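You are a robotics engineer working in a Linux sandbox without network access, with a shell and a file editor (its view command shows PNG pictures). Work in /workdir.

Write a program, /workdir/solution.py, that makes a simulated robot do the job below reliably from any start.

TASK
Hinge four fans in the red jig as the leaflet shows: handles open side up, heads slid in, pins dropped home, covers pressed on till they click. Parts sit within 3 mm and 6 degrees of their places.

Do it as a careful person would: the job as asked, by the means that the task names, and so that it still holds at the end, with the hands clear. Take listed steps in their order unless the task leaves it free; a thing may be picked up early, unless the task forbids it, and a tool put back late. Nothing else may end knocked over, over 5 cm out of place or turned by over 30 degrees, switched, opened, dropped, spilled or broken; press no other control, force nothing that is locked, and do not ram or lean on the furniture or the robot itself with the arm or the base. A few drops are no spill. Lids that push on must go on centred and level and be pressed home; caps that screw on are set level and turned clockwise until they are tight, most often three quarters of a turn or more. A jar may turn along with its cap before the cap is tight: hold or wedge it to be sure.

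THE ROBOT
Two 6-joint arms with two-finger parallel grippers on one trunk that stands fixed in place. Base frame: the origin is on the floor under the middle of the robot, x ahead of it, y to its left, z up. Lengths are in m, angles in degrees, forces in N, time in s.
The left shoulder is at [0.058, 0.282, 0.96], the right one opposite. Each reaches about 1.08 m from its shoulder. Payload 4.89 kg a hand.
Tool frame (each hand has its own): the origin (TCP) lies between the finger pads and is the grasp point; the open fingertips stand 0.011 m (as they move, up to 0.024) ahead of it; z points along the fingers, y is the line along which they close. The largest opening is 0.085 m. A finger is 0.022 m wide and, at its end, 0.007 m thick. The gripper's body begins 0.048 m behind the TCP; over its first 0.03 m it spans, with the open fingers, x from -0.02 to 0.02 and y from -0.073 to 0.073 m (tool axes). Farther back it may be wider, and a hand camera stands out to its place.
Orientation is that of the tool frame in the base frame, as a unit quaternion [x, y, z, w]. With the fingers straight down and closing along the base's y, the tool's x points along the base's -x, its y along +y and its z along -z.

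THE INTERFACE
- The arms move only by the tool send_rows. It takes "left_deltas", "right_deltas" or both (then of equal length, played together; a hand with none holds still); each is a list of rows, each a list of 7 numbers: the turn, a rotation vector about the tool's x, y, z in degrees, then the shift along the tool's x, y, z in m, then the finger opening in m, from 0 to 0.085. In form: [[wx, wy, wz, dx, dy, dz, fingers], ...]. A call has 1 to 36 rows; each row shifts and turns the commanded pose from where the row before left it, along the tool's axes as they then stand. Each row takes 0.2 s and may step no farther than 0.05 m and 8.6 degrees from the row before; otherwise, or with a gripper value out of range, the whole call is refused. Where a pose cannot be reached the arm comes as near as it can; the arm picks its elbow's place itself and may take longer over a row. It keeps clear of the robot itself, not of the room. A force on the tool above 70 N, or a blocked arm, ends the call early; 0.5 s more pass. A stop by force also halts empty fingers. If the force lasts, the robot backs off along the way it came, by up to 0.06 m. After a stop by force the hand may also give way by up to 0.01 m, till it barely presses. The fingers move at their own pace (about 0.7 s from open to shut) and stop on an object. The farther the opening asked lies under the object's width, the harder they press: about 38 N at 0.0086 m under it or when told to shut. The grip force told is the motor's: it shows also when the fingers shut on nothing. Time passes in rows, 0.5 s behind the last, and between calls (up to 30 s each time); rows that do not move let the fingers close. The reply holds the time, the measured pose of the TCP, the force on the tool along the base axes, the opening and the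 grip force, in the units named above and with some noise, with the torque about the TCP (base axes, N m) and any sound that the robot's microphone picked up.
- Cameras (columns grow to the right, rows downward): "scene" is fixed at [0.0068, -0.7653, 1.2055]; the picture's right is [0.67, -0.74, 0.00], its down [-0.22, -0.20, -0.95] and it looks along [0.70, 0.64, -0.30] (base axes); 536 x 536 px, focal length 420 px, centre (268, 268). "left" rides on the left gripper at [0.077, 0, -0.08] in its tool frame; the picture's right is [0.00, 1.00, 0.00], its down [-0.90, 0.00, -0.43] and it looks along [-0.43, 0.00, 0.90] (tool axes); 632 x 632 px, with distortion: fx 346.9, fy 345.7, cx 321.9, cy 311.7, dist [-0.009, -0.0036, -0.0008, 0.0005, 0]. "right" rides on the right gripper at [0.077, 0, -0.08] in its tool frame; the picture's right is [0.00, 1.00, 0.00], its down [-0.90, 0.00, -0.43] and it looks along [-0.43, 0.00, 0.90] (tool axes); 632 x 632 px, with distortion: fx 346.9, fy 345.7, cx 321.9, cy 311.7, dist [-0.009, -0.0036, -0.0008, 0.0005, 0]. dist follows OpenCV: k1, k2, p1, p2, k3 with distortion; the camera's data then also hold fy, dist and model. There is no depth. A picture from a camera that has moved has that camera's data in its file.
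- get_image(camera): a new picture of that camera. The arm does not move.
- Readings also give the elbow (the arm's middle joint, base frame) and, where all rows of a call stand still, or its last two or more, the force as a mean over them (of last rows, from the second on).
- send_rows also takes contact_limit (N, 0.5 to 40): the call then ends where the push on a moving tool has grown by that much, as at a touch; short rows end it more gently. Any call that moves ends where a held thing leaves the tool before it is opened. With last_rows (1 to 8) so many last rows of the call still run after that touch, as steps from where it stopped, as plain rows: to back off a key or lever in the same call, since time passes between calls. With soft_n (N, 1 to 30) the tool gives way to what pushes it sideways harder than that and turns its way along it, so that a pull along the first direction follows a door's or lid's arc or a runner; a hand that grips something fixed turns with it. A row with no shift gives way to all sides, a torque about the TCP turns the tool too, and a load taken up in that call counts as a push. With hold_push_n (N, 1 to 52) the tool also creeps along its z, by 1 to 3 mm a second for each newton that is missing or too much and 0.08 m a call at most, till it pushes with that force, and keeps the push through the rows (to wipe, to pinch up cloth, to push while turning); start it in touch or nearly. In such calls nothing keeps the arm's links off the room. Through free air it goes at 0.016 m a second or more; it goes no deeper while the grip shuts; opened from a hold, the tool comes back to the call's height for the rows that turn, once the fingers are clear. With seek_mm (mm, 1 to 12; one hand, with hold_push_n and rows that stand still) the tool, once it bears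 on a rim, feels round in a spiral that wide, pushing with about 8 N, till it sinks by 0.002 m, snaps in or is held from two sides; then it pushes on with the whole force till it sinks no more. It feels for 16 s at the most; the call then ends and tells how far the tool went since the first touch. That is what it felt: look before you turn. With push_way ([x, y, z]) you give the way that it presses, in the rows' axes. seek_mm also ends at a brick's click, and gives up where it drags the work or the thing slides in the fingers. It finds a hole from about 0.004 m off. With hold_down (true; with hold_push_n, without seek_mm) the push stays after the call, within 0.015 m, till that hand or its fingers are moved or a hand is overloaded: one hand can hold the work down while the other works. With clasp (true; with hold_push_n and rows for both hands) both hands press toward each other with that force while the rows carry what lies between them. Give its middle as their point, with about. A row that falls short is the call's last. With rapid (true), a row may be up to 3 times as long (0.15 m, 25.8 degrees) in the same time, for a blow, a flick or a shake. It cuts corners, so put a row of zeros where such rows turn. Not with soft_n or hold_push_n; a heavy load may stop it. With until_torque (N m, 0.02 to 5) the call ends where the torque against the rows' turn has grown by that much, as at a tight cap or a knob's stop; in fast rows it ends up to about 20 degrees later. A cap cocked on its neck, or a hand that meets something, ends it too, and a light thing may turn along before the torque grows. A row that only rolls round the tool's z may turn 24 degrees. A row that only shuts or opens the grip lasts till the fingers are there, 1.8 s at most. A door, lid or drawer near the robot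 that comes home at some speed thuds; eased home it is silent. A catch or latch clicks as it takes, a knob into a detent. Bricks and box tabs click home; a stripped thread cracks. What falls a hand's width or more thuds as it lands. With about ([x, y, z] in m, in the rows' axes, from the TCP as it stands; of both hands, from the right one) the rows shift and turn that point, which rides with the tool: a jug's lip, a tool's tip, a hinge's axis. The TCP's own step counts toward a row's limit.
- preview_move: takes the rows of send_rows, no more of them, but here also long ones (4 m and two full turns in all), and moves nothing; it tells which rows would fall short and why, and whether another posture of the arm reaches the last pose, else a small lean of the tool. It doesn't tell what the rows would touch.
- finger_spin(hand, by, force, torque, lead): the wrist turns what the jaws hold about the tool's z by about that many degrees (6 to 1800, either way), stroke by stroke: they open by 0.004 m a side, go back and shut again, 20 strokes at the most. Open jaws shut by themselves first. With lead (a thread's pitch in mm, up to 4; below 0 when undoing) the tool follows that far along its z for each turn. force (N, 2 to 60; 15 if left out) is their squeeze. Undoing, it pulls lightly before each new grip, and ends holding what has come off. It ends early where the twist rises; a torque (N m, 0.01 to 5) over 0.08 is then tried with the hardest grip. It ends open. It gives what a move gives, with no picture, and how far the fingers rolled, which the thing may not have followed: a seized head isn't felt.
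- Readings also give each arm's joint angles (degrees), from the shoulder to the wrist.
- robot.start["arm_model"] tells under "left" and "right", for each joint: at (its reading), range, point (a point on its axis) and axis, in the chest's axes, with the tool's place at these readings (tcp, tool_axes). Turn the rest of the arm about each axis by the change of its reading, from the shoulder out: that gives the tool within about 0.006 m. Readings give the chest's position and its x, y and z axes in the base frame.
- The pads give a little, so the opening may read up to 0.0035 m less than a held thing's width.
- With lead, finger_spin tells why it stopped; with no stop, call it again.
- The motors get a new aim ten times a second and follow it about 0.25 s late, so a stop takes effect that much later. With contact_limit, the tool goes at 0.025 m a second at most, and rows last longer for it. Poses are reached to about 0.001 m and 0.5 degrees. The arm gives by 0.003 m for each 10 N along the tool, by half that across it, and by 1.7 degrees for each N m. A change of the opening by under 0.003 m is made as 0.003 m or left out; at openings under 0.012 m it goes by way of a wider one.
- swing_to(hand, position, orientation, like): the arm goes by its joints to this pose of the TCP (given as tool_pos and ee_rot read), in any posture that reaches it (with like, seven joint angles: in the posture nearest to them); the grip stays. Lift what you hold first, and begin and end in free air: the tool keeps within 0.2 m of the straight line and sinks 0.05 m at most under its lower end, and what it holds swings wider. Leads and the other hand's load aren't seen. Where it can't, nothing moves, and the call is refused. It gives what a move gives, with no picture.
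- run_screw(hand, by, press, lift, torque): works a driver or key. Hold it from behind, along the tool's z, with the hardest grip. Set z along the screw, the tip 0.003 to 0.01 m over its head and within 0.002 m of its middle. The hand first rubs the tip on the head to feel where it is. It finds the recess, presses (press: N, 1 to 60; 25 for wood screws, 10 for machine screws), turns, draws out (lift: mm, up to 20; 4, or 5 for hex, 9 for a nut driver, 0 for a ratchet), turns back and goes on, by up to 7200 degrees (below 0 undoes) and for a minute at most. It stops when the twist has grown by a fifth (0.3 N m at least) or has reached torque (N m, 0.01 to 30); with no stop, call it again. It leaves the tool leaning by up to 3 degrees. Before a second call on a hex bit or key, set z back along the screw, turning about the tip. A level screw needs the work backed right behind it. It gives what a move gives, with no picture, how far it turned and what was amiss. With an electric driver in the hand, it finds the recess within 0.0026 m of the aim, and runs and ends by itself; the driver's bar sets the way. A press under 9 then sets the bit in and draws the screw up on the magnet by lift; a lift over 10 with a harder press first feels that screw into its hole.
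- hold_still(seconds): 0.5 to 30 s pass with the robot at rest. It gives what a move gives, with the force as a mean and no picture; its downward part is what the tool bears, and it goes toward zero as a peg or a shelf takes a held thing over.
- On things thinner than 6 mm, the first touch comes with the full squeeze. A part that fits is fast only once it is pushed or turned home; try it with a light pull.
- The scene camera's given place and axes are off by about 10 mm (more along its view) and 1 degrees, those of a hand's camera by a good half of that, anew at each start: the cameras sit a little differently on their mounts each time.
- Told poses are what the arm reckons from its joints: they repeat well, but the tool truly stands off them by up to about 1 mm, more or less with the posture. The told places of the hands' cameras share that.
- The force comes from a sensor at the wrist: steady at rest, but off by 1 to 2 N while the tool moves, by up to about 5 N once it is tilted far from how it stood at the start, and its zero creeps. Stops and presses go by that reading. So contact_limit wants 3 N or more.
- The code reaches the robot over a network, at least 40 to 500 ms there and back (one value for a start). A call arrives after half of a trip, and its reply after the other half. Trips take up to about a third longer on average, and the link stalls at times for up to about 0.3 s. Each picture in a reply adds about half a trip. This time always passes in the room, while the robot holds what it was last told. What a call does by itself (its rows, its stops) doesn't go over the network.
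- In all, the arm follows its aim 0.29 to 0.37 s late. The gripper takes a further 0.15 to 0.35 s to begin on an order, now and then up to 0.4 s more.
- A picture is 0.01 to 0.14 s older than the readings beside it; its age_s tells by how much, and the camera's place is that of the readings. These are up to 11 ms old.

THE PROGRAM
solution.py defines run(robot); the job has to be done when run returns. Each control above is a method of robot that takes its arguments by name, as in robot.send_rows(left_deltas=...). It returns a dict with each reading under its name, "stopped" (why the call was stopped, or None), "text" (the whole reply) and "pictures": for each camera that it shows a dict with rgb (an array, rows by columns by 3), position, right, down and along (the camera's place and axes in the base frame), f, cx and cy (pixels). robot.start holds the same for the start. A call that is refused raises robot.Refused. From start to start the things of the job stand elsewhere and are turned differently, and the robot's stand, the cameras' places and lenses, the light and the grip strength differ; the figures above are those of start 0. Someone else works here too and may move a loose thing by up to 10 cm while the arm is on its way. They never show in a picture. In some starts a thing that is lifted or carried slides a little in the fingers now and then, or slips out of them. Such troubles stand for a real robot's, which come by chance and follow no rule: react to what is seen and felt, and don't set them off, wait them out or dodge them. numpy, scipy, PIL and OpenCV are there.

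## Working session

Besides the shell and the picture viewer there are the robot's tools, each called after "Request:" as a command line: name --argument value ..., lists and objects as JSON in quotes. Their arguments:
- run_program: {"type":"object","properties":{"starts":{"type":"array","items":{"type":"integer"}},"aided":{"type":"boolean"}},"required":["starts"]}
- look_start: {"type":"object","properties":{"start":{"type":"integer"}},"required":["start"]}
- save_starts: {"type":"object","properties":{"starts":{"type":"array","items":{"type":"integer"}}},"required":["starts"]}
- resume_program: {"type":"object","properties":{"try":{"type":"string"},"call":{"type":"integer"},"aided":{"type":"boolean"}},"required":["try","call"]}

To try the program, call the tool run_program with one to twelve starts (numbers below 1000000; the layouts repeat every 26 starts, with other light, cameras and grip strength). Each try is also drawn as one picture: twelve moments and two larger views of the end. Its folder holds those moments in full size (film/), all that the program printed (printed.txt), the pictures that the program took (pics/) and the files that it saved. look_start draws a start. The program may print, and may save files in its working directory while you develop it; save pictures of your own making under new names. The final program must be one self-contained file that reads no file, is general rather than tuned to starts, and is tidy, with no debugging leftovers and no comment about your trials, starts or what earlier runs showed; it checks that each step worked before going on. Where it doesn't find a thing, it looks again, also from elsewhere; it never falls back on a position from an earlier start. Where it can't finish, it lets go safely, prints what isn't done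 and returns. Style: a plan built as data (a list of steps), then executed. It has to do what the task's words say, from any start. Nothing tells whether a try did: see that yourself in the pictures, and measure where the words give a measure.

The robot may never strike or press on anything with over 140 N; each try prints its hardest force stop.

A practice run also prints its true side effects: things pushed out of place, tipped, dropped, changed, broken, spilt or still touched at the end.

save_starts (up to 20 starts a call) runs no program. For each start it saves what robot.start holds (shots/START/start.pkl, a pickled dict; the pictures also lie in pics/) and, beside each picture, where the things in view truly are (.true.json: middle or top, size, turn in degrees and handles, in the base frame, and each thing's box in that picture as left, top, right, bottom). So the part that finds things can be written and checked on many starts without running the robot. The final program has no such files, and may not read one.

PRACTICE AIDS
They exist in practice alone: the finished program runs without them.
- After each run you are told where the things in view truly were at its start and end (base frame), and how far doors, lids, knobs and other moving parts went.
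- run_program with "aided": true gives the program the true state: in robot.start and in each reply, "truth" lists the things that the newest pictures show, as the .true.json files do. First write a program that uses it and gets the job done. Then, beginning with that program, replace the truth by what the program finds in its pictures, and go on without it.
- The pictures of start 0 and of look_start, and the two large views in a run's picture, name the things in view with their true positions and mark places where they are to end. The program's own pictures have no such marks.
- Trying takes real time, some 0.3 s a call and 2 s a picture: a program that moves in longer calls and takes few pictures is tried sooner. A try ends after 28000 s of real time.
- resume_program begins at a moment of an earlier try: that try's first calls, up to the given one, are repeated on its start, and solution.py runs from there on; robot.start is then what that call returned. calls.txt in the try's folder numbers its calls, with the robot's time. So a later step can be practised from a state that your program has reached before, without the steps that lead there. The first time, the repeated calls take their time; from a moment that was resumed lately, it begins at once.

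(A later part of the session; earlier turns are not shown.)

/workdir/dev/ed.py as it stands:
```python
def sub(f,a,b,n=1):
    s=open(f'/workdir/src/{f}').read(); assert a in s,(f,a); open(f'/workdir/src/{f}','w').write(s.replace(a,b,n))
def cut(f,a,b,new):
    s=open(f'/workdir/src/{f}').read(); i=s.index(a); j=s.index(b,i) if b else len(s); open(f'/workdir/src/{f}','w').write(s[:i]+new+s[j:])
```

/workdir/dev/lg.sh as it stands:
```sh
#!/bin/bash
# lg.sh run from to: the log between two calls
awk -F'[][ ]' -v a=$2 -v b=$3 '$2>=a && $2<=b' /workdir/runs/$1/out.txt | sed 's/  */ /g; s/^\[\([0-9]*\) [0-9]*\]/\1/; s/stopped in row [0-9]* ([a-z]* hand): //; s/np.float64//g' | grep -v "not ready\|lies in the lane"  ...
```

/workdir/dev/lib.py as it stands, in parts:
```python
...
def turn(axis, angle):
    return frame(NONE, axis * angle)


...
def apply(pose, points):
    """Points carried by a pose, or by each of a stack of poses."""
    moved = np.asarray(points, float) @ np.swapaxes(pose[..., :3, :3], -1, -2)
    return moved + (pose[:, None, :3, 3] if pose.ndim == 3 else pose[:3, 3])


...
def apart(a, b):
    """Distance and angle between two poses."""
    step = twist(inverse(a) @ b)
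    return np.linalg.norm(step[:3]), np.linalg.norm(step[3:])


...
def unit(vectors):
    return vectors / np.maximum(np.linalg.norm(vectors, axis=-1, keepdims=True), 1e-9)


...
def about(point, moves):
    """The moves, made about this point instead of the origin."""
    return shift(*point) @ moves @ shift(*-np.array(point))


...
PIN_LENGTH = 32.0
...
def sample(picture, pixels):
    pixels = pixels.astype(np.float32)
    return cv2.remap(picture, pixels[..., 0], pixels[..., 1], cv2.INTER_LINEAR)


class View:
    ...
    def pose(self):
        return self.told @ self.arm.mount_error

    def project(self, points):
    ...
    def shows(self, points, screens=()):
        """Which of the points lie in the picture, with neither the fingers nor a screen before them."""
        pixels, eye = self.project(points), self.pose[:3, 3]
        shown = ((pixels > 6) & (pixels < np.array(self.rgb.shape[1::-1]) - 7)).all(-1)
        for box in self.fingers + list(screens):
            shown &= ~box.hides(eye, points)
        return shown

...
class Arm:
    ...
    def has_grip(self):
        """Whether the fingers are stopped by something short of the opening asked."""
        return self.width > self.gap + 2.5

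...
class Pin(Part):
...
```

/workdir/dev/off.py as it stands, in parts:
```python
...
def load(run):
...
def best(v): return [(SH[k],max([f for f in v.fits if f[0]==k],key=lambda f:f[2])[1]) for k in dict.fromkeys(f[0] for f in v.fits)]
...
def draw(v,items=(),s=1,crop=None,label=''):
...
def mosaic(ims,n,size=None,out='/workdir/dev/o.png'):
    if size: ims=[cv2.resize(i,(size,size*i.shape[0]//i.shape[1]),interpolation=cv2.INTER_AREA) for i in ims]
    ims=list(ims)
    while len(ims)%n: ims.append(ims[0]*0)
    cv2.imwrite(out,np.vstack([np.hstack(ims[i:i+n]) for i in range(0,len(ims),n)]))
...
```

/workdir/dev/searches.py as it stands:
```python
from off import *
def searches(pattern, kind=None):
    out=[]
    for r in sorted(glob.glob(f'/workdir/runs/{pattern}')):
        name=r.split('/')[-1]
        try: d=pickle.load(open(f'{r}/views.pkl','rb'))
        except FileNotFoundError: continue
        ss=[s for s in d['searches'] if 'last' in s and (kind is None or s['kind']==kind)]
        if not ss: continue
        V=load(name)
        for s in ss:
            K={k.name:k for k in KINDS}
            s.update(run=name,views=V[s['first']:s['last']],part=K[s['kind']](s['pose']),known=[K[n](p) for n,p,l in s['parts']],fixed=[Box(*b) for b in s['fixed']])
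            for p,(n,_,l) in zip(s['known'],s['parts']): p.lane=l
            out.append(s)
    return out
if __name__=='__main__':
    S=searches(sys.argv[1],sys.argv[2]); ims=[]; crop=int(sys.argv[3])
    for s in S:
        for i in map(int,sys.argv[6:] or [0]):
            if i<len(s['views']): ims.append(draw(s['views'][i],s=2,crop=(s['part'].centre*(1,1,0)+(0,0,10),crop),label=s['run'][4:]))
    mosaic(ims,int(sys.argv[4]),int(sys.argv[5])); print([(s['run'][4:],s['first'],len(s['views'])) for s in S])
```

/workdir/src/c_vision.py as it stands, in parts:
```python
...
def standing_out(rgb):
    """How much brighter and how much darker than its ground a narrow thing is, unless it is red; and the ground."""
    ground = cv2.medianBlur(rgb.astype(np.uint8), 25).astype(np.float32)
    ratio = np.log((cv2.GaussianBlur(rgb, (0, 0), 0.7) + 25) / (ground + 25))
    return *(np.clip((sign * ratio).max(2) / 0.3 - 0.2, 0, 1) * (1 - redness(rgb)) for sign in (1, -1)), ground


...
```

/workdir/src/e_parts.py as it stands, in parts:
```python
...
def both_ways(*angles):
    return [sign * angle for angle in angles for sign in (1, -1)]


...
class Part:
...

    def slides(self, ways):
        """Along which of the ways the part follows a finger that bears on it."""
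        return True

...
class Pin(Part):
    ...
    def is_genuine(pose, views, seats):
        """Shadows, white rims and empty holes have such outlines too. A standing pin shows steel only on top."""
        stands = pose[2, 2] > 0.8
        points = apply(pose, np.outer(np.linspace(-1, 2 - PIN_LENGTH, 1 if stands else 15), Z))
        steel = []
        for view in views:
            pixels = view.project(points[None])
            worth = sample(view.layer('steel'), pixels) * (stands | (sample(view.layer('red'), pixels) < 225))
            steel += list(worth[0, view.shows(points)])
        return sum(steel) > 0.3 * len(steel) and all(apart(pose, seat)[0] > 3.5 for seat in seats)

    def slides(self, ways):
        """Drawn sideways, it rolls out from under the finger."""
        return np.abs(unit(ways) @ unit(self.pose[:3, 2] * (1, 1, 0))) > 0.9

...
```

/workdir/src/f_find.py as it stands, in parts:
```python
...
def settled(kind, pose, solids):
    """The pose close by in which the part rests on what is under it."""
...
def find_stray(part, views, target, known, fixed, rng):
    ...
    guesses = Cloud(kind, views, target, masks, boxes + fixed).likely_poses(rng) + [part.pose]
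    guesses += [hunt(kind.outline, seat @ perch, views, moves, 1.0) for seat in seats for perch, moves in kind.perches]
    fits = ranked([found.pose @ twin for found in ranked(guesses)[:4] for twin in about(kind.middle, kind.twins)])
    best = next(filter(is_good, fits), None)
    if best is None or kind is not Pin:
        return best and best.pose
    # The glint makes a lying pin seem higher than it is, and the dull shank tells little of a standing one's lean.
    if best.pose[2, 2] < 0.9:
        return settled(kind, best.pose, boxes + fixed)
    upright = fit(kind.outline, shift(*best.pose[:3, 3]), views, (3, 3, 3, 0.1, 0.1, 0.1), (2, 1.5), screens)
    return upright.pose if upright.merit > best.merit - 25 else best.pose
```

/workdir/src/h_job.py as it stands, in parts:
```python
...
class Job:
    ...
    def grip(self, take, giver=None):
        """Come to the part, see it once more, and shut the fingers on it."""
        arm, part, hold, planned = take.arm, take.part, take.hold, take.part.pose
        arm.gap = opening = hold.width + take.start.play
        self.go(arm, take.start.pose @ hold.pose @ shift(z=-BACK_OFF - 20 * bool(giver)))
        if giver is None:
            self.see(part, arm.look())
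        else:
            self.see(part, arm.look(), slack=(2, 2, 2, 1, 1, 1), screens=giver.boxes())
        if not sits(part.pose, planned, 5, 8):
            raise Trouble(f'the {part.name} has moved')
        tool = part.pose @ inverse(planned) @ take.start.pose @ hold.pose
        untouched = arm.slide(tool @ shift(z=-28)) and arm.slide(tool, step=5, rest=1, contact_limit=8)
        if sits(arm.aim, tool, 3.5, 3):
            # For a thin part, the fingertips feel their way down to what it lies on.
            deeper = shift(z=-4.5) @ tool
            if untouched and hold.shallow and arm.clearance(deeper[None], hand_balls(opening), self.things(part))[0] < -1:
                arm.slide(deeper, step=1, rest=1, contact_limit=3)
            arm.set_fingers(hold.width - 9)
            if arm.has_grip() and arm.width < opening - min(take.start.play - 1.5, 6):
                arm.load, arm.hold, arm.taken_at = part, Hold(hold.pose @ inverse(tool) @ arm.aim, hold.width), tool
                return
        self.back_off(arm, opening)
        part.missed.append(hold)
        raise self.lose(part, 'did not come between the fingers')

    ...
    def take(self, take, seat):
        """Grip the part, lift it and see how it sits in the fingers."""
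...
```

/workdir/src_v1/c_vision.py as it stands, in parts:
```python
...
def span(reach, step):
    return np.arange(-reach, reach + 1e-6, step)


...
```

```bash
cd /workdir; W=200 N=70 dev/lg.sh 030_start11 400 475; cat dev/off.py dev/refind.py dev/dbg.py
```

```text
400 FOUND pin v104-108 [ -68. -172. 15.] [ -83.3 -134.8 3.6 0. -87.1 -87.5]
400 grip pin right cost 16.6 at [ -83.3 -134.8 3.6 0. -87.1 -87.5] start 1.0 4.0 hold 61 3.0 lean 49
402 see pin v109 [ -83.8 -136.3 3.6 -0.3 -87.2 -85.5] d [ 0.1 -0.56 -1.47 1.68 -0.05 0.1 ] sc 0.55 78
405 right STOP touch at [ -84.21 -128.15 24.92] F [-0.8 0.8 -0.4] w 11.6
408 load pin v110 d [-1.22 0.02 -0.06 0.12 0. -0.04] sc [0.73, 0.69] w 4.1
410 load pin v111 d [ 0.08 0.37 -11.02 0.45 0. -0.21] sc [0.45, 0.58] w 4.1
410 see handle v111 [ -0.5 -134.7 15.1 -0. -0. -0.1] d [-0.15 0.28 0.18 -0.02 -0.02 -0.02] sc 0.95 108
411 ease left 0.36 [-0.21 -0.2 -0.42] F [ 2. -0.9 -2.2]
412 right STOP touch at [ 45.66 -156.67 93.31] F [ 1.8 -0.7 -0.2] w 4.1
412 ease left 11.92 [-0.19 0.19 11.92] F [ 1.8 -0.7 -0.2]
416 load pin v112 d [ 0. 0. 0. -0. 0. -0.] sc [0.47, 0.51] w 4.1
416 see handle v112 [ -0.6 -135.1 15.1 -0. -0.1 -0.2] d [-0.11 -0.36 -0. 0. -0.03 -0.06] sc 0.96 114
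417 ease left 0.07 [ 0.11 -0.2 0.04] F [ 1.6 -1.1 -0.9]
418 right STOP touch at [ 45.46 -157.27 93.51] F [ 1.7 -1.2 -0.5] w 4.1
418 ease left 12.09 [ 0.03 0.09 12.09] F [ 1.7 -1.2 -0.5]
422 load pin v113 d [ 0.02 -0.15 2.76 -0.13 -0.13 0.11] sc [0.4, 0.59] w 4.1
422 see handle v113 [ -0.5 -135.1 15. 0.1 -0.1 -0.3] d [ 0.08 -0.01 -0.11 0.1 -0.01 -0.08] sc 0.97 115
423 ease left -0.1 [-0.11 -0. -0.11] F [ 1.3 -1. -1.4]
424 right STOP touch at [ 47.36 -157.37 93.31] F [ 1.1 -0.9 0.4] w 4.1
424 ease left 11.93 [-0.11 0.2 11.93] F [ 1.1 -0.9 0.4]
428 load pin v114 d [ 0. 0. 0. -0. 0. -0.] sc [0.4, 0.37] w 4.1
428 see handle v114 [ -0.4 -135.3 15. 0.1 -0.1 -0.2] d [ 0.13 -0.23 -0.03 0.04 -0.01 0.06] sc 0.94 114
429 ease left 0.37 [0.41 0.16 0.32] F [ 1.3 -1.2 -1.4]
430 right STOP touch at [ 43.06 -157.88 93.21] F [ 1.7 -1.4 -1. ] w 4.1
430 ease left 11.92 [ 0.1 -0.64 11.92] F [ 1.7 -1.4 -1. ]
434 load pin v115 d [ 0. -0.19 -2.06 0.24 -0. 0.14] sc [0.6, 0.58] w 4.1
434 see handle v115 [ 0.1 -135.2 15. 0.2 -0.1 -0.2] d [ 0.5 0.17 0.06 0.04 -0.01 0.01] sc 0.96 113
435 ease left 0.51 [-0.23 -0.5 0.22] F [ 1.9 -1.4 -1. ]
436 right STOP touch at [ 49.56 -157.56 93.51] F [ 1.4 -0.8 -0.6] w 4.1
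436 ease left 12.16 [-0.06 -0.12 12.16] F [ 1.4 -0.8 -0.6]
440 load pin v116 d [-0. -0.05 -1.33 0.24 -0.01 0.05] sc [0.51, 0.47] w 4.1
440 see handle v116 [ -0.3 -135. 15.2 0.2 -0.1 -0.1] d [-0.45 0.18 0.19 -0.02 0.03 0.11] sc 0.96 113
441 ease left -0.12 [ 0.21 -0.12 -0.09] F [ 1.2 -0.9 -1.6]
442 right STOP touch at [ 42.86 -157.38 93.71] F [ 1.6 -1.3 -0.8] w 4.1
442 ease left 12.21 [ 0.16 0.4 12.21] F [ 1.6 -1.3 -0.8]
446 load pin v117 d [ 0. -0. 0. 0. -0. -0.] sc [0.49, 0.39] w 4.1
446 see handle v117 [ -0.1 -135.2 15. 0.1 -0. -0.1] d [ 0.2 -0.17 -0.17 -0. 0.01 0.02] sc 0.96 116
447 ease left 0.08 [-0.14 -0.54 0.08] F [ 1.4 -1.2 0. ]
448 right STOP touch at [ 46.15 -155.47 93.01] F [ 1.3 -1.2 -1.5] w 4.1
448 ease left 11.7 [-0.28 0.08 11.7 ] F [ 1.3 -1.2 -1.5]
452 load pin v118 d [ 0. -0.16 0.32 -0.14 -0. 0.11] sc [0.54, 0.43] w 4.1
452 see handle v118 [ -0.2 -135. 15.1 0.2 -0. -0.1] d [-0. 0.19 0.04 0. 0.01 -0. ] sc 0.96 114
453 ease left -0.11 [-0.22 -0.73 -0.26] F [ 1.1 -1.1 -1.2]
454 right STOP touch at [ 46.16 -158.97 93.31] F [ 1. -0.8 -0.2] w 4.1
454 ease left 11.95 [-0.14 -0.04 11.95] F [ 1. -0.8 -0.2]
456 TROUBLE the pin does not go in
457 PUT_DOWN
459 right STOP touch at [ 40.28 -219.56 39.6 ] F [ 2.1 -1. -1.2] w 4.1
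459 LOSE pin None [ 39.6 -197.6 19. -0.3 -0.2 -89.6] was let go (0.96, 114)
462 STEP mount pin -135.0
462 SEARCH pin [ 39.6 -197.6 19. -0.3 -0.2 -89.6] from v 119
472 no pin v119-123 [ 39. -198. 15.] 
472 no pin v119-123 [ 39. -198. 15.] 
import sys,pickle,glob,json; sys.path.insert(0,'/workdir/dev')
from lib import *
np.set_printoptions(precision=2,suppress=True,linewidth=200)
class Rob:
    def __init__(s,n=0): s.start=pickle.load(open(f'/workdir/shots/{n%26}/start.pkl','rb'))
class Cam: pass
def load(run):
    run=glob.glob(f'/workdir/runs/{run}')[0]; d=pickle.load(open(f'{run}/views.pkl','rb')); V=[]
    files=[f for f in sorted(glob.glob(f'{run}/pics/*.png'),key=lambda f:int(f.split('/')[-1].split('_')[0])) if '/000_' not in f]
    files=files[-len(d['views']):] if len(files)>=len(d['views']) else files
    for n,(e,f) in enumerate(zip(d['views'],files)):
        v=View.__new__(View); a=Cam(); a.name,a.mount,a.mount_error=e['arm'],e['mount'],e['mount_error']
        v.__dict__.update(told=e['told'],arm=a,gap=e['gap'],rgb=cv2.imread(f)[:,:,::-1].copy(),focal=e['focal'],centre=e['centre'],lens=e['lens'],layers={},tag=f"c{e['call']}",n=n,file=f,origin=e['origin']); v.tool=v.told@inverse(a.mount); v.fingers=[b.moved(v.tool,0.5) for b in finger_boxes(v.gap)]
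        v.fits=[f[1:4] for f in d["fits"] if f[0]==n]; V.append(v)
    return V
SH={k.name:k.shape for k in KINDS}; SH['jig']=JIG
def best(v): return [(SH[k],max([f for f in v.fits if f[0]==k],key=lambda f:f[2])[1]) for k in dict.fromkeys(f[0] for f in v.fits)]
def truth(s):
    th={}
    for f in glob.glob(f'/workdir/shots/{s%26}/pics/*.true.json'):
        for t in json.load(open(f))['things']: th[(t['name'],tuple(t['centre']))]=t
    return {k:[(np.array(t['centre'])*1000,t['yaw']) for kk,t in sorted(th.items()) if kk[0]==n] for k,n in dict(handle='open fan handle',head='loose fan head',pin='hinge pin',cover='grey handle cover').items()}
def draw(v,items=(),s=1,crop=None,label=''):
    im=cv2.resize(v.rgb[:,:,::-1],None,fx=s,fy=s,interpolation=cv2.INTER_CUBIC); c=None
    for shape,pose in items:
        P,px,n,sd=v.edges(shape,pose)
        if not len(P): continue
        off,ct,_=v.nearest_edges(shape.layer,px,n,sd,1.5); c=px.mean(0) if c is None else c
        for q,o,k in zip(px,off,ct): cv2.circle(im,tuple(np.round(((q+.5)*s-.5)*16).astype(int)),14,(0,255,0) if abs(o)<.7 and k>4 else (0,0,255),-1,shift=4)
    if crop:
        if not np.isscalar(crop): c=v.project(np.array(crop[0],float)); crop=crop[1]
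        c=np.clip(c if c is not None else (316,316),crop/2,632-crop/2); x,y=(c-crop/2).astype(int)*s; im=im[y:y+crop*s,x:x+crop*s]
    im=im[::-1,::-1].copy(); cv2.putText(im,f'{v.n} {v.tag} {label}',(5,15),0,0.5,(0,255,255),1); return im
def mosaic(ims,n,size=None,out='/workdir/dev/o.png'):
    if size: ims=[cv2.resize(i,(size,size*i.shape[0]//i.shape[1]),interpolation=cv2.INTER_AREA) for i in ims]
    ims=list(ims)
    while len(ims)%n: ims.append(ims[0]*0)
    cv2.imwrite(out,np.vstack([np.hstack(ims[i:i+n]) for i in range(0,len(ims),n)]))
def ray(v,uv):
    K=np.array([[v.focal[0],0,v.centre[0]],[0,v.focal[1],v.centre[1]],[0,0,1]]); q=cv2.undistortPoints(np.array(uv,float).reshape(1,1,2),K,v.lens).ravel(); return unit(v.pose[:3,:3]@np.r_[q,1])
def tri(obs):
    A=np.zeros((3,3)); b=np.zeros(3)
    for v,uv in obs: r=ray(v,631-np.array(uv,float)); M=np.eye(3)-np.outer(r,r); A+=M; b+=M@v.pose[:3,3]
    return np.linalg.solve(A,b)
def boxes(v,bs,im=None,s=1):
    im=cv2.resize(v.rgb[:,:,::-1],None,fx=s,fy=s,interpolation=cv2.INTER_CUBIC)
    for b in bs:
        c=b.corners
        if ((c-v.pose[:3,3])@v.pose[:3,2]).min()<20: continue
        q=((v.project(c)+.5)*s-.5).round().astype(int)
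        for i in range(8):
            for k in(1,2,4):
                if not i&k: cv2.line(im,tuple(q[i]),tuple(q[i|k]),(0,255,0),1,cv2.LINE_AA)
    return im[::-1,::-1].copy()
from searches import *
import time
def eul(p): return np.r_[p[:3,3], Rotation.from_matrix(p[:3,:3]).as_euler('xyz', degrees=True)].round().astype(int)
S=searches(sys.argv[1],sys.argv[2]); n=0; ims=[]
for s in S:
    if (s['found'] is None) != (len(sys.argv)>3): continue
    t=time.time(); r=find_stray(s['part'],s['views'],s['target'],s['known'],s['fixed'],np.random.default_rng(0))
    old=s['found']; n+=1; k=s['part']
    same=(r is None and old is None) or (r is not None and old is not None and np.linalg.norm(apply(r,k.middle)-apply(old,k.middle))<1.5)
    if not same:
        print(s['run'][1:],s['first'],'old',old if old is None else eul(old)[:3],'new',r if r is None else eul(r),flush=True)
        if r is not None: ims+=[draw(v,[(k.outline,r)],s=4,crop=(apply(r,k.middle),90 if k.name=='pin' else 200),label=s['run'][4:]) for v in s['views'][:3]]
print(n)
if ims: mosaic(ims,6,300)
from searches import *
def eul(p): return np.r_[p[:3,3], Rotation.from_matrix(p[:3,:3]).as_euler('xyz', degrees=True)].round().astype(int)
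s=[s for s in searches(sys.argv[1],sys.argv[2]) if s['first']==int(sys.argv[3])][0]
kind=type(s['part']); views=s['views']; target=s['target']; known=s['known']; fixed=s['fixed']
boxes = [box for other in known for box in other.boxes()]
screens = [box.moved(ORIGIN, 0.5) for box in boxes + JIG.screens if box.distance(target) < 200]
masks = [box.moved(ORIGIN, 1.5) for box in boxes + BOLTS + SURROUNDINGS[1:]]
seats = [other.pose @ kind.seat for other in known if isinstance(other, Handle) and other.lane is not None]
g=Cloud(kind, views, target, masks, boxes + fixed).likely_poses(np.random.default_rng(0))+[s['part'].pose]
g+=[hunt(kind.outline, seat @ perch, views, moves, 1.0) for seat in seats for perch, moves in kind.perches]
if s['found'] is not None: g.append(s['found'])
for p in g:
    f=fit(kind.outline,p,views,(8,8,8,15,15,15),(6,4,3,2,1.5,1.5),screens,levelled(p,kind.middle))
    print(eul(p),'->',eul(f.pose),round(f.score,2),f.count,round(f.merit),kind.is_genuine(f.pose,views,seats))
ims=[]
for v in views[:4]:
    ims+=[draw(v,[],s=1),cv2.cvtColor((255*v.layer(kind.cue)).astype(np.uint8)[::-1,::-1],cv2.COLOR_GRAY2BGR)]
mosaic(ims,4,480)
```

```bash
cd /workdir/dev; python3 - <<'E'
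from off import *
V=load('030_start11')
ims=[]
for n in (109,110,111,112,113,118):
    v=V[n]; it=best(v); 
    pin=[f for f in v.fits if f[0]=='pin']
    c=apply(v.tool,(0,0,25))
    ims.append(draw(v,[],s=3,crop=(c,210)))
mosaic(ims,3,500)
E
```

```text
(no output)
```

View /workdir/dev/o.png

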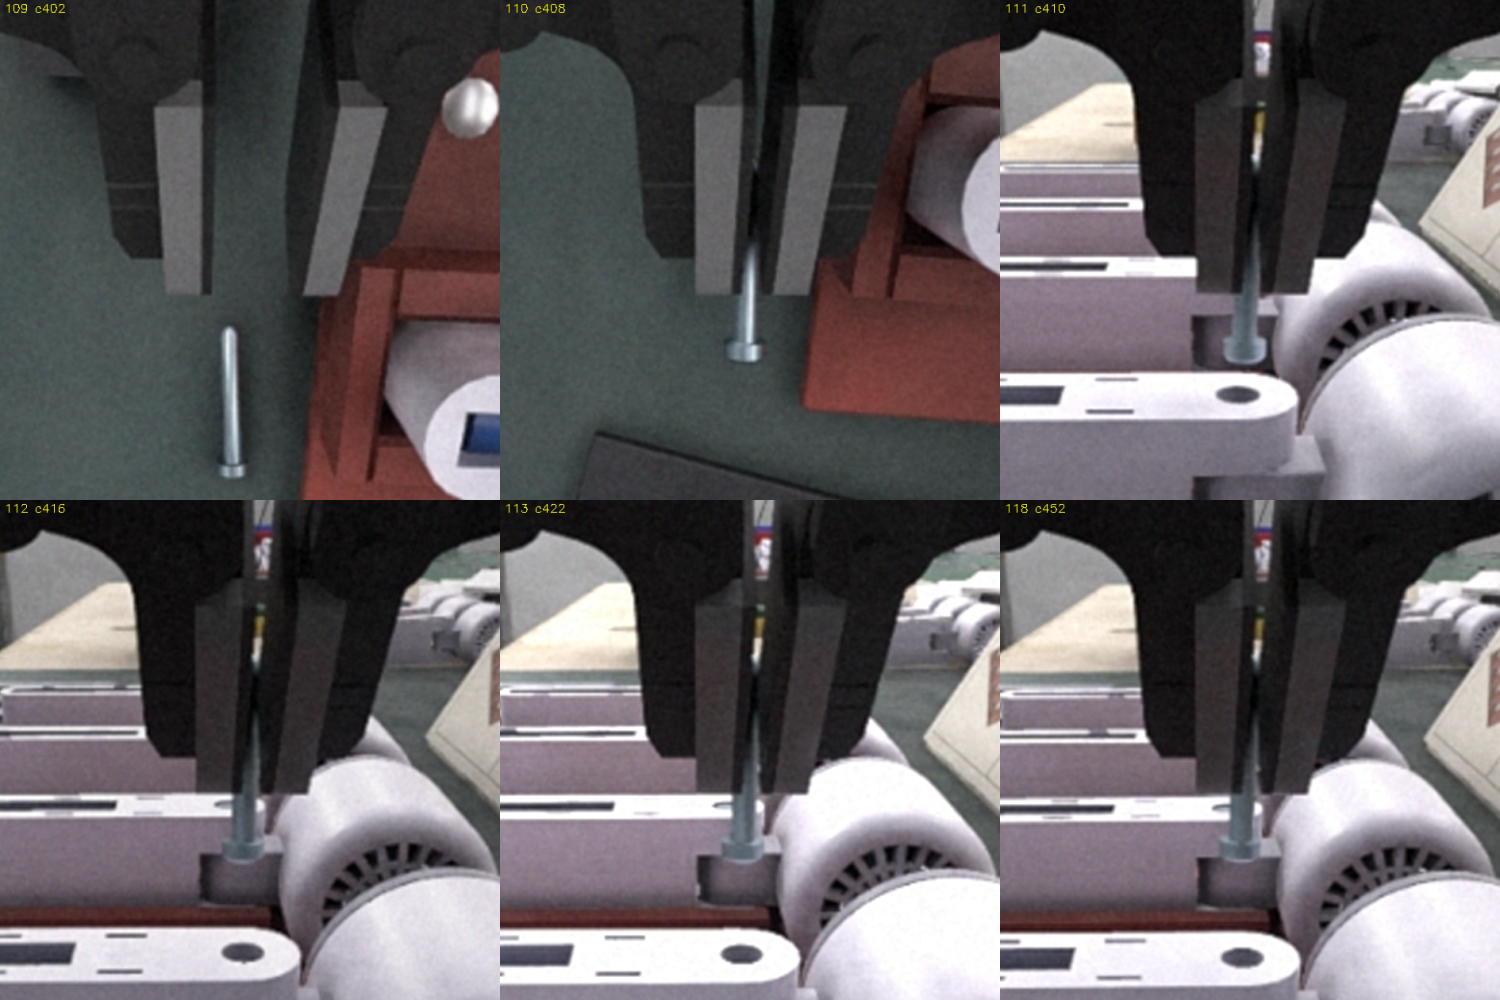

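```bash
cd /workdir; grep -h "load pin" runs/02[5-9]*/out.txt runs/030*/out.txt | awk '{print $NF}' | sort -n | uniq -c | tr '\n' ';'; echo; sed -n 1,130p src/c_vision.py; cd dev; python3 - <<'E'
from off import *
V=load('030_start11')
ims=[draw(V[n],[],s=2,crop=((89,-465,3),250)) for n in (174,175,176,177)]+[draw(V[n],[],s=5,crop=((-83,-150,3),100)) for n in (104,105,106,107)]
mosaic(ims,4,400)
E
```

```text
      2 3.9;      2 4.0;     15 4.1;      1 6.3;      4 6.4;      2 6.5;     26 6.7;    108 6.8;     28 6.9;      5 7.1;      2 32.0;     10 32.3;     10 32.4;      6 32.5;
# ---------------------------------------------------------------------------- pictures

def fingertip(gap):
    """How far the fingertips stand ahead of the TCP at this opening."""
    return np.sqrt(57.5 ** 2 - (gap / 2 - 5.5) ** 2) - 33.0


def finger_boxes(gap):
    """Boxes round the palm, the fingers and their links, in the tool frame."""
    inner, tip = gap / 2, fingertip(gap)
    link = shift(0, 13, -77.5) @ turn(X, -np.degrees(np.arcsin((inner - 5.5) / 57.5)))
    finger = [Box((-12, inner, tip - 38), (12, inner + 13, tip + 0.5)),
              Box((-15, inner - 1, tip - 62), (15, inner + 33, tip - 33)),
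              Box((-20, -7, 0), (20, 7, 64), link),
              Box((-13, inner + 19, -95), (13, max(inner + 33, 64), tip - 44))]
    return finger + [box.moved(turn(Z, 180)) for box in finger] + [Box((-38, -38, -130), (38, 38, -63))]


def redness(rgb):
    return np.clip((rgb[..., 0] - rgb[..., 1:].max(2)) / (rgb[..., 0] + 25) * 5 - 0.6, 0, 1)


def paleness(rgb):
    """From 0 on the mat and the jig to 1 on white and grey plastic."""
    pale = cv2.GaussianBlur(rgb[..., ::2].min(2), (0, 0), 1)
    return np.clip(np.log2(np.maximum(pale, 70) / 70), 0, 1)


def standing_out(rgb):
    """How much brighter and how much darker than its ground a narrow thing is, unless it is red; and the ground."""
    ground = cv2.medianBlur(rgb.astype(np.uint8), 25).astype(np.float32)
    ratio = np.log((cv2.GaussianBlur(rgb, (0, 0), 0.7) + 25) / (ground + 25))
    return *(np.clip((sign * ratio).max(2) / 0.3 - 0.2, 0, 1) * (1 - redness(rgb)) for sign in (1, -1)), ground


def streaks(rgb):
    return 40 * np.maximum(*standing_out(rgb)[:2])


def steeliness(rgb):
    """1 on narrow things that are bright on a dark ground or dark on a white one."""
    brighter, darker, ground = standing_out(rgb)
    return np.maximum(brighter, darker * (ground.min(2) > 165))


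LAYERS = {'red': lambda rgb: rgb[..., 0].copy(), 'grey': lambda rgb: rgb.mean(2), 'redness': redness,
          'pale': paleness, 'streak': streaks, 'steel': steeliness}


def sample(picture, pixels):
    pixels = pixels.astype(np.float32)
    return cv2.remap(picture, pixels[..., 0], pixels[..., 1], cv2.INTER_LINEAR)


class View:
    """One picture of a hand's camera."""

    def __init__(self, picture, arm):
        axes = np.column_stack([picture['right'], picture['down'], picture['along']])
        self.told = arm.placed(picture['position'], Rotation.from_matrix(axes))
        if arm.mount is None:
            arm.mount = inverse(arm.pose) @ self.told
        self.arm, self.tool, self.rgb = arm, self.told @ inverse(arm.mount), np.asarray(picture['rgb'])
        self.fingers = [box.moved(self.tool, 0.5) for box in finger_boxes(arm.width)]
        self.focal = np.array([picture['f'], picture.get('fy', picture['f'])])
        self.centre = np.array([picture['cx'], picture['cy']])
        self.lens = np.array(picture.get('dist', np.zeros(5)), float)
        self.layers = {}

    @property
    def pose(self):
        return self.told @ self.arm.mount_error

    def project(self, points):
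        pose = self.pose
        local = (points - pose[:3, 3]) @ pose[:3, :3]
        depth = np.maximum(local[..., 2], 1e-3)
        x, y = np.clip(local[..., 0] / depth, -2, 2), np.clip(local[..., 1] / depth, -2, 2)
        k1, k2, p1, p2, k3 = self.lens
        r2 = x * x + y * y
        gain = 1 + r2 * (k1 + r2 * (k2 + r2 * k3))
        bent = np.stack([x * gain + 2 * p1 * x * y + p2 * (r2 + 2 * x * x),
                         y * gain + 2 * p2 * x * y + p1 * (r2 + 2 * y * y)], -1)
        return bent * self.focal + self.centre

    def shows(self, points, screens=()):
        """Which of the points lie in the picture, with neither the fingers nor a screen before them."""
        pixels, eye = self.project(points), self.pose[:3, 3]
        shown = ((pixels > 6) & (pixels < np.array(self.rgb.shape[1::-1]) - 7)).all(-1)
        for box in self.fingers + list(screens):
            shown &= ~box.hides(eye, points)
        return shown

    def free_of(self, boxes):
        """A picture that is 1 where neither the fingers nor any of the boxes show, else 0."""
        free = np.ones(self.rgb.shape[:2], np.float32)
        for box in self.fingers + boxes:
            points = box.lattice(box.radius / 2 or 100)
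            points = points[apply(inverse(self.pose), points)[:, 2] > 1]
            if len(points):
                cv2.fillConvexPoly(free, cv2.convexHull(self.project(points).astype(np.int32)), 0.0)
        return free

    def layer(self, name):
        if name not in self.layers:
            self.layers[name] = LAYERS[name](self.rgb.astype(np.float32))
        return self.layers[name]

    def edges(self, shape, pose, screens=()):
        """The shape's edge points that show, with their pixels, normals in the picture and bright sides."""
        points, along, bright = shape.seen_from(apply(inverse(pose), self.pose[:3, 3]), pose[2, :3])
        points, along, bright = apply(pose, points), along @ pose[:3, :3].T, bright @ pose[:3, :3].T
        shown = self.shows(points, screens)
        points, along, bright = points[shown], along[shown], bright[shown]
        pixels = self.project(points)
        normals = unit(self.project(points + 0.1 * along) - pixels) @ np.array([[0.0, 1.0], [-1.0, 0.0]])
        sides = np.sign(((self.project(points + 0.1 * bright) - pixels) * normals).sum(1))
        return points, pixels, normals, sides

    def nearest_edges(self, name, pixels, normals, sides, reach):
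        """Offset and contrast of the best brightness step along each normal, and where all is glaring white."""
        steps = np.arange(-reach - 1, reach + 1.01, 0.5)
        line = pixels[:, None] + steps[:, None] * normals[:, None]
        across = (normals[:, ::-1] * (1, -1))[:, None]
        spots = [(line + k * across).astype(np.float32) for k in (-1, 0, 1)]
        profile = sum(cv2.remap(self.layer(name), s[..., 0], s[..., 1], cv2.INTER_CUBIC) for s in spots) / 3
        slope = profile[:, 2:] - profile[:, :-2]
        slope = np.where(sides[:, None] == 0, np.abs(slope), slope * sides[:, None])
        before, at, after = slope[:, :-2], slope[:, 1:-1], slope[:, 2:]
        worth = np.where((at >= before) & (at > after), np.sqrt(np.maximum(at, 0)), 0)
```

View /workdir/dev/o.png

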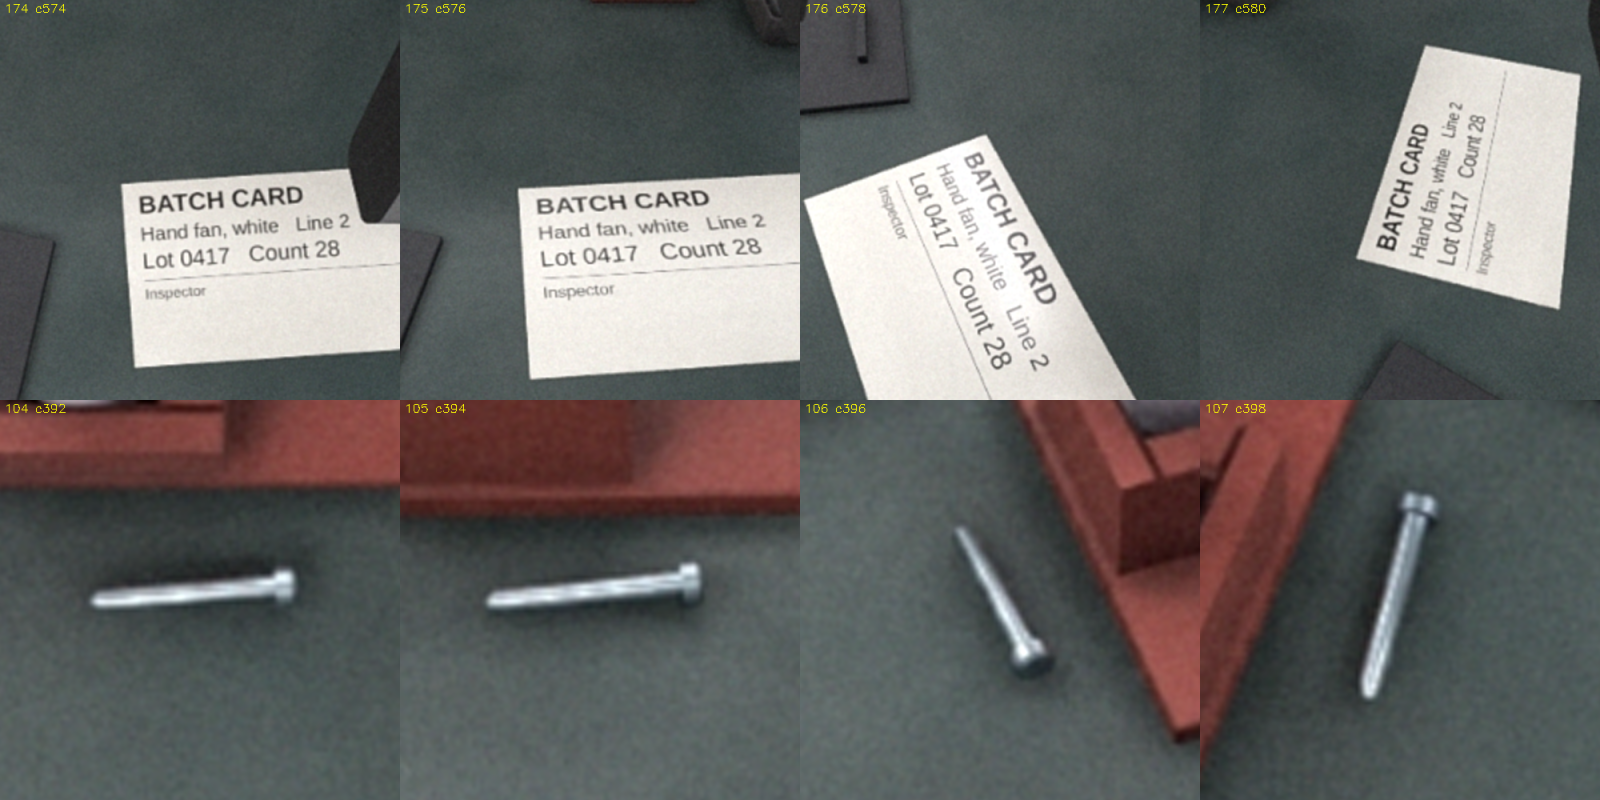

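```bash
cd /workdir/dev; cat searches.py; cat > ears.py <<'E'
from searches import *
S=[s for p in sys.argv[1:] for s in searches(p,'pin') if s['found'] is not None and abs(s['found'][2,2])<0.8]
def ears(pose,views,layer):
    axis=apply(pose,np.outer(np.arange(3,-PIN_LENGTH-3.1,-0.5),Z)); tot=0;cnt=0
    for v in views:
        side=unit(np.cross(pose[:3,2],axis-v.pose[:3,3]))
        pts=axis+np.array([-2.8,2.8,-5.5,5.5])[:,None,None]*side
        a=sample(v.layer(layer),v.project(pts)); ok=v.shows(axis)
        tot=tot+ok*(a[:2].mean(0)-a[2:].mean(0)); cnt=cnt+ok
    return tot/np.maximum(cnt,1)
ims=[]
for i,s in enumerate(S):
    out=[]
    for layer in ('steel','streak'):
        e=ears(s['found'],s['views'],layer)/(40 if layer=='streak' else 1); e=np.convolve(e,np.ones(3)/3,'same')
        out+=[e[:15].max(),e[-15:].max()]
    flag=out[1]>out[0]-0.15 or out[3]>out[2]-0.15
    if flag:
        print(len(ims)//2,s['run'],s['first'],s['found'][:3,3].round(),np.round(out,2))
        for v in (s['views'][0],s['views'][3 if len(s['views'])>3 else 1]):
            v.tag=f'#{len(ims)//2}'; im=draw(v,[],s=4,crop=(apply(s['found'],Pin.middle),80))
            c=np.clip(v.project(apply(s['found'],Pin.middle)),40,592); x,y=(c-40).astype(int)
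            q=v.project(apply(s['found'],(0,0,5))); q=319-((q-(x,y))*4).astype(int); cv2.circle(im,tuple(map(int,q)),4,(0,255,0),-1); ims.append(im)
print(len(S)); mosaic(ims,8,200)
E
python3 ears.py '02[2-9]*' '030*' 2>&1 | tail -50
```

```text
from off import *
def searches(pattern, kind=None):
    out=[]
    for r in sorted(glob.glob(f'/workdir/runs/{pattern}')):
        name=r.split('/')[-1]
        try: d=pickle.load(open(f'{r}/views.pkl','rb'))
        except FileNotFoundError: continue
        ss=[s for s in d['searches'] if 'last' in s and (kind is None or s['kind']==kind)]
        if not ss: continue
        V=load(name)
        for s in ss:
            K={k.name:k for k in KINDS}
            s.update(run=name,views=V[s['first']:s['last']],part=K[s['kind']](s['pose']),known=[K[n](p) for n,p,l in s['parts']],fixed=[Box(*b) for b in s['fixed']])
            for p,(n,_,l) in zip(s['known'],s['parts']): p.lane=l
            out.append(s)
    return out
if __name__=='__main__':
    S=searches(sys.argv[1],sys.argv[2]); ims=[]; crop=int(sys.argv[3])
    for s in S:
        for i in map(int,sys.argv[6:] or [0]):
            if i<len(s['views']): ims.append(draw(s['views'][i],s=2,crop=(s['part'].centre*(1,1,0)+(0,0,10),crop),label=s['run'][4:]))
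    mosaic(ims,int(sys.argv[4]),int(sys.argv[5])); print([(s['run'][4:],s['first'],len(s['views'])) for s in S])
0 025_start1 140 [-69.  57.   3.] [0.   0.   0.12 0.13]
1 025_start1 151 [-69.  57.   4.] [0.01 0.01 0.19 0.15]
2 025_start1 196 [44.  4.  9.] [0.17 0.13 0.32 0.12]
3 025_start9 147 [-80. -35.   2.] [0.23 0.14 0.29 0.21]
4 025_start9 152 [ -69. -142.    3.] [-0.    0.03  0.18  0.09]
5 025_start9 157 [ -68. -153.    3.] [ 0.   -0.    0.19  0.13]
6 025_start9 168 [ -69. -123.    3.] [0.   0.   0.18 0.16]
7 025_start9 174 [ -68. -110.    3.] [ 0.11 -0.02  0.16  0.17]
8 025_start9 179 [ -68. -120.    3.] [-0.    0.    0.09  0.16]
9 025_start9 185 [ -69. -139.    3.] [0.01 0.12 0.13 0.15]
10 025_start9 190 [ -69. -153.    3.] [0.01 0.05 0.16 0.14]
11 028_start11 116 [-9.  1. 10.] [ 0.1  -0.04  0.27 -0.  ]
12 028_start11 134 [-25.   1.   9.] [0.16 0.05 0.29 0.08]
13 028_start11 140 [-29.   2.   9.] [0.13 0.04 0.3  0.09]
14 028_start11 146 [-33.   2.   9.] [0.08 0.01 0.3  0.06]
15 028_start12 69 [47. 12.  9.] [0.29 0.19 0.34 0.17]
16 028_start12 88 [-71. -41.   4.] [0.47 0.07 0.21 0.22]
17 028_start9 70 [-86. 154.   7.] [0.41 0.04 0.26 0.11]
18 028_start9 115 [ -24. -175.   10.] [0.21 0.1  0.45 0.11]
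19 028_start9 121 [ -25. -175.    9.] [0.16 0.04 0.48 0.05]
20 028_start9 127 [ -24. -175.    9.] [0.18 0.07 0.43 0.08]
21 028_start9 133 [ -25. -175.    9.] [0.18 0.09 0.41 0.11]
22 028_start9 139 [ -25. -175.    9.] [0.18 0.05 0.46 0.07]
23 028_start9 145 [ -25. -175.    9.] [0.17 0.04 0.48 0.06]
24 028_start9 151 [ -25. -175.    9.] [0.17 0.09 0.42 0.12]
25 028_start9 163 [ -25. -175.    9.] [0.17 0.07 0.42 0.08]
26 030_start11 62 [ 10. 176.  10.] [0.29 0.2  0.51 0.1 ]
27 030_start11 90 [-15.   3.   9.] [ 0.13 -0.01  0.25  0.04]
28 030_start11 104 [ -83. -135.    4.] [0.01 0.36 0.26 0.6 ]
29 030_start9 89 [ 32. -17.  10.] [0.13 0.   0.25 0.01]
115
```

View /workdir/dev/o.png

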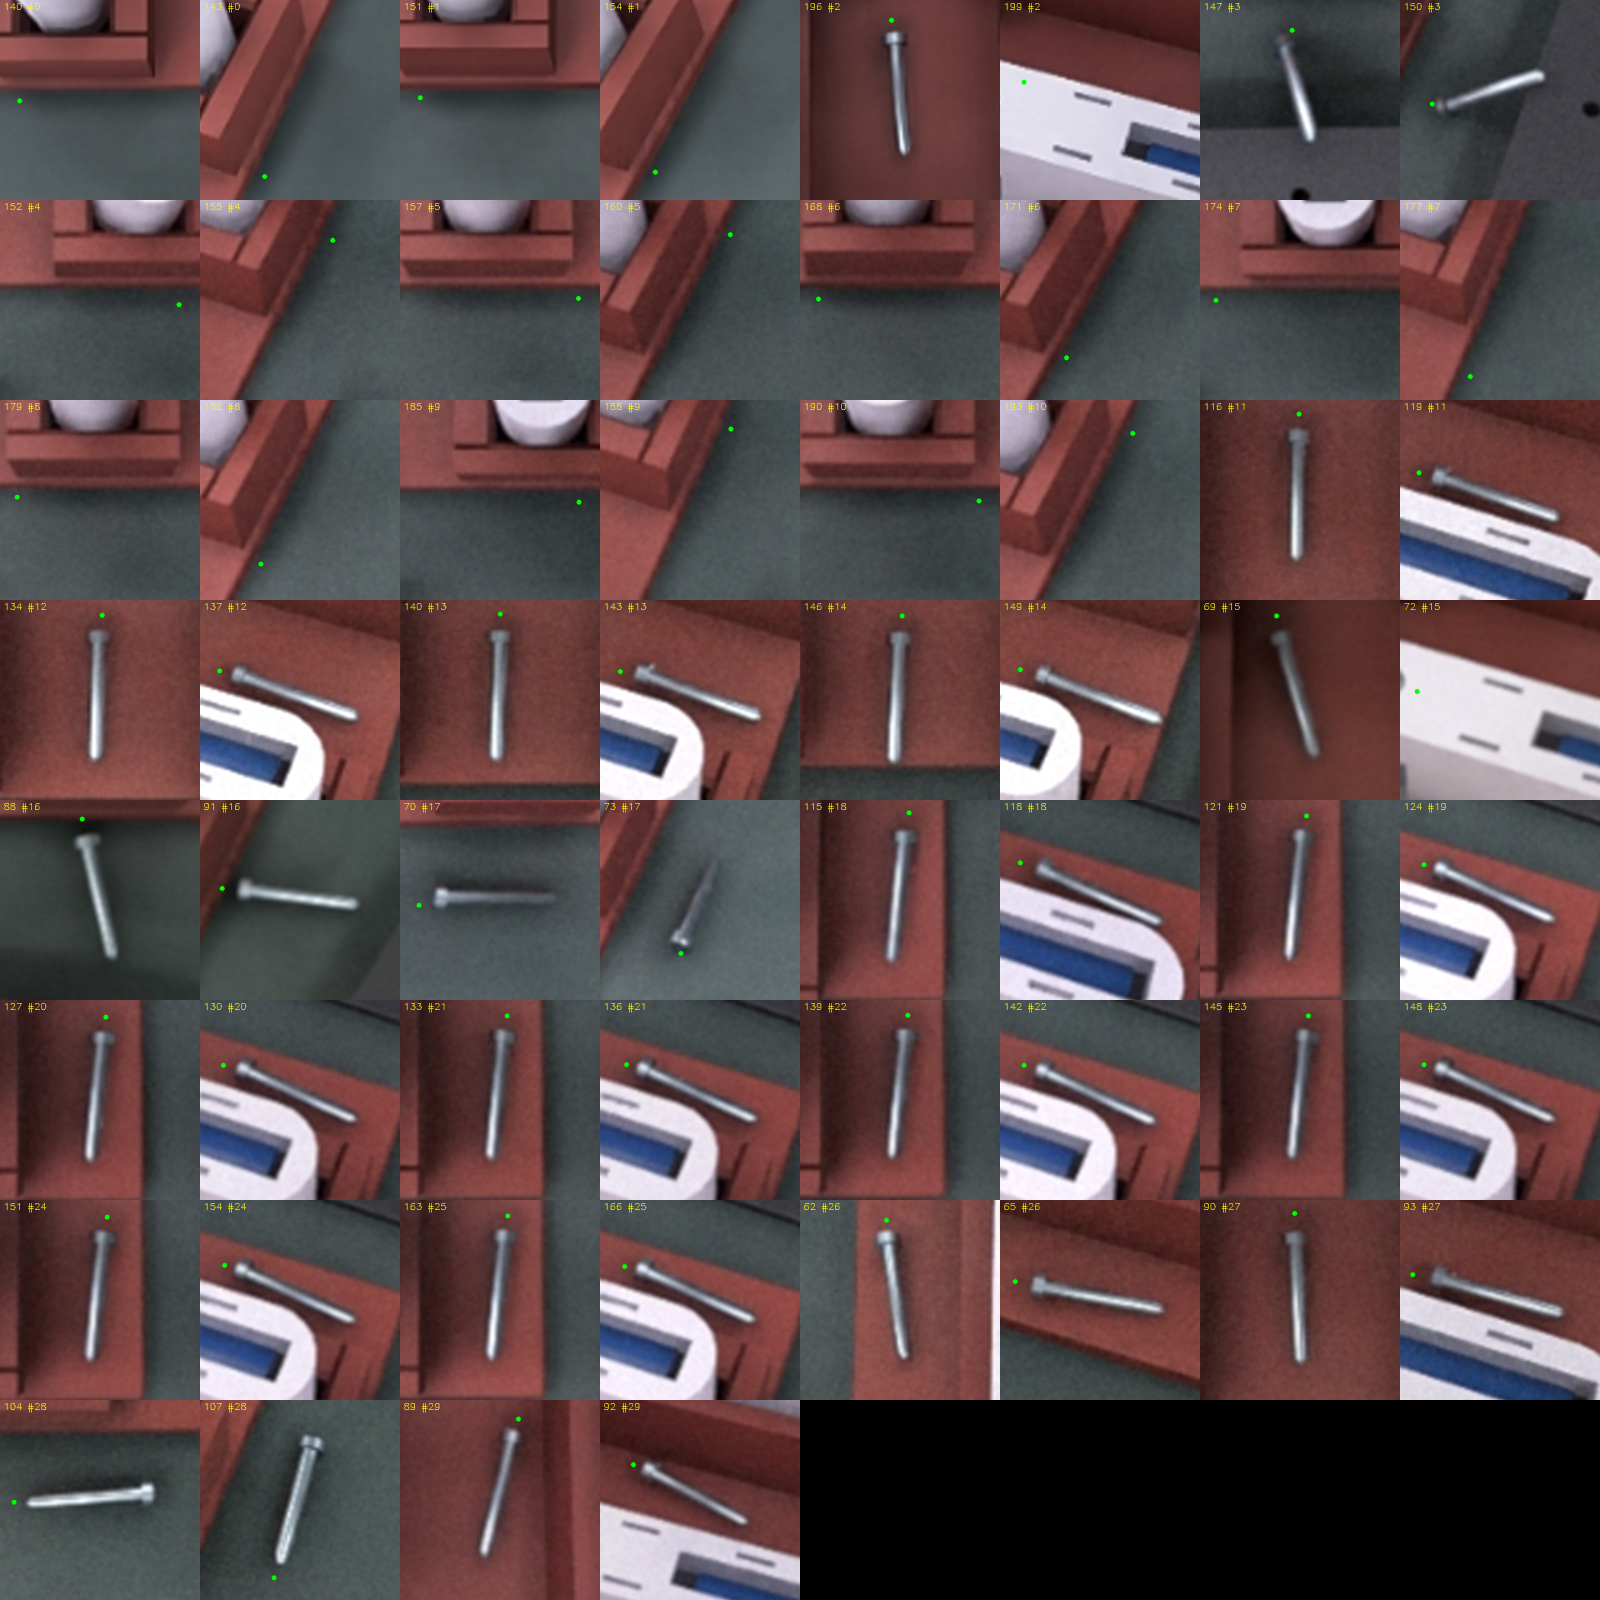

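```bash
cd /workdir/dev; python3 - <<'E'
from ed import *
sub('c_vision.py', """          'pale': paleness, 'streak': streaks, 'steel': steeliness}""",
"""          'pale': paleness, 'streak': streaks, 'steel': steeliness, 'glint': lambda rgb: standing_out(rgb)[0]}""")
cut('e_parts.py', '''        """Shadows, white rims and empty holes have such outlines too.''', '''    def slides(self, ways):
        """Drawn sideways''', '''        """Shadows, print, white rims and empty holes have such outlines too. A standing pin shows steel on top only."""
        stands, cue = pose[2, 2] > 0.8, 'steel' if pose[2, 3] > 12 else 'glint'
        points = apply(pose, np.outer(np.linspace(-1, 2 - PIN_LENGTH, 1 if stands else 15), Z))
        steel = []
        for view in views:
            pixels = view.project(points[None])
            worth = sample(view.layer(cue), pixels) * (stands | (sample(view.layer('red'), pixels) < 225))
            steel += list(worth[0, view.shows(points)])
        return sum(steel) > 0.3 * len(steel) and all(apart(pose, seat)[0] > 3.5 for seat in seats)

    @classmethod
    def head_first(cls, pose, views):
        """The pose of a lying pin, turned end for end if the pictures show it clearly wider at its tip."""
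        axis, wider = apply(pose, np.outer(span(PIN_LENGTH / 2 + 3, 0.5), Z) + cls.middle), 0
        for view in views:
            side = unit(np.cross(pose[:3, 2], axis - view.pose[:3, 3]))
            steel = sample(view.layer('steel'), view.project(axis + np.multiply.outer(both_ways(2.8, 5.5), side)))
            wider = wider + view.shows(axis) * (steel[:2].mean(0) - steel[2:].mean(0)) / len(views)
        wider = uniform_filter(wider, 3)
        return pose @ about(cls.middle, turn(X, 180 * (wider[:15].max() > wider[-15:].max() + 0.1)))

''')
sub('f_find.py', "return settled(kind, best.pose, boxes + fixed)", "return settled(kind, Pin.head_first(best.pose, views), boxes + fixed)")
sub('h_job.py', "if arm.has_grip() and arm.width < opening - min(take.start.play - 1.5, 6):", "if arm.has_grip() and 0.75 * hold.width < arm.width < opening - min(take.start.play - 1.5, 6):")
E
cd ..; dev/mk.sh 12 0 0 1 0; cd dev; grep -h " load " ../runs/02[7-9]*/out.txt ../runs/030*/out.txt | awk '{print $4, int($NF)}' | sort | uniq -c | tr '\n' ';'; echo; python3 refind.py '030*' pin; python3 refind.py '028_start1[02]' pin;  python3 refind.py '027*' pin
```

```text
2162 solution.py
    119 cover 20;     98 handle 20;     42 handle 21;      2 handle 41;     78 head 54;     39 head 55;      2 head 56;      2 pin 3;     18 pin 32;     17 pin 4;    130 pin 6;
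30_start11 174 old [  90 -486    3] new None
30_start11 180 old [  89 -486    3] new [  93 -433    3   88    0 -172]
30_start11 187 old [  87 -444    4] new [  92 -433    3  -46  -87  -35]
30_start11 193 old [  89 -485    3] new [  92 -434    4  -85  -52    4]
30_start11 203 old [  89 -486    3] new None
30_start11 208 old [  89 -486    3] new [  95 -465    3    0  -88   91]
30_start11 214 old [  89 -486    3] new None
30_start11 220 old [  89 -482    3] new None
21
12
2
```

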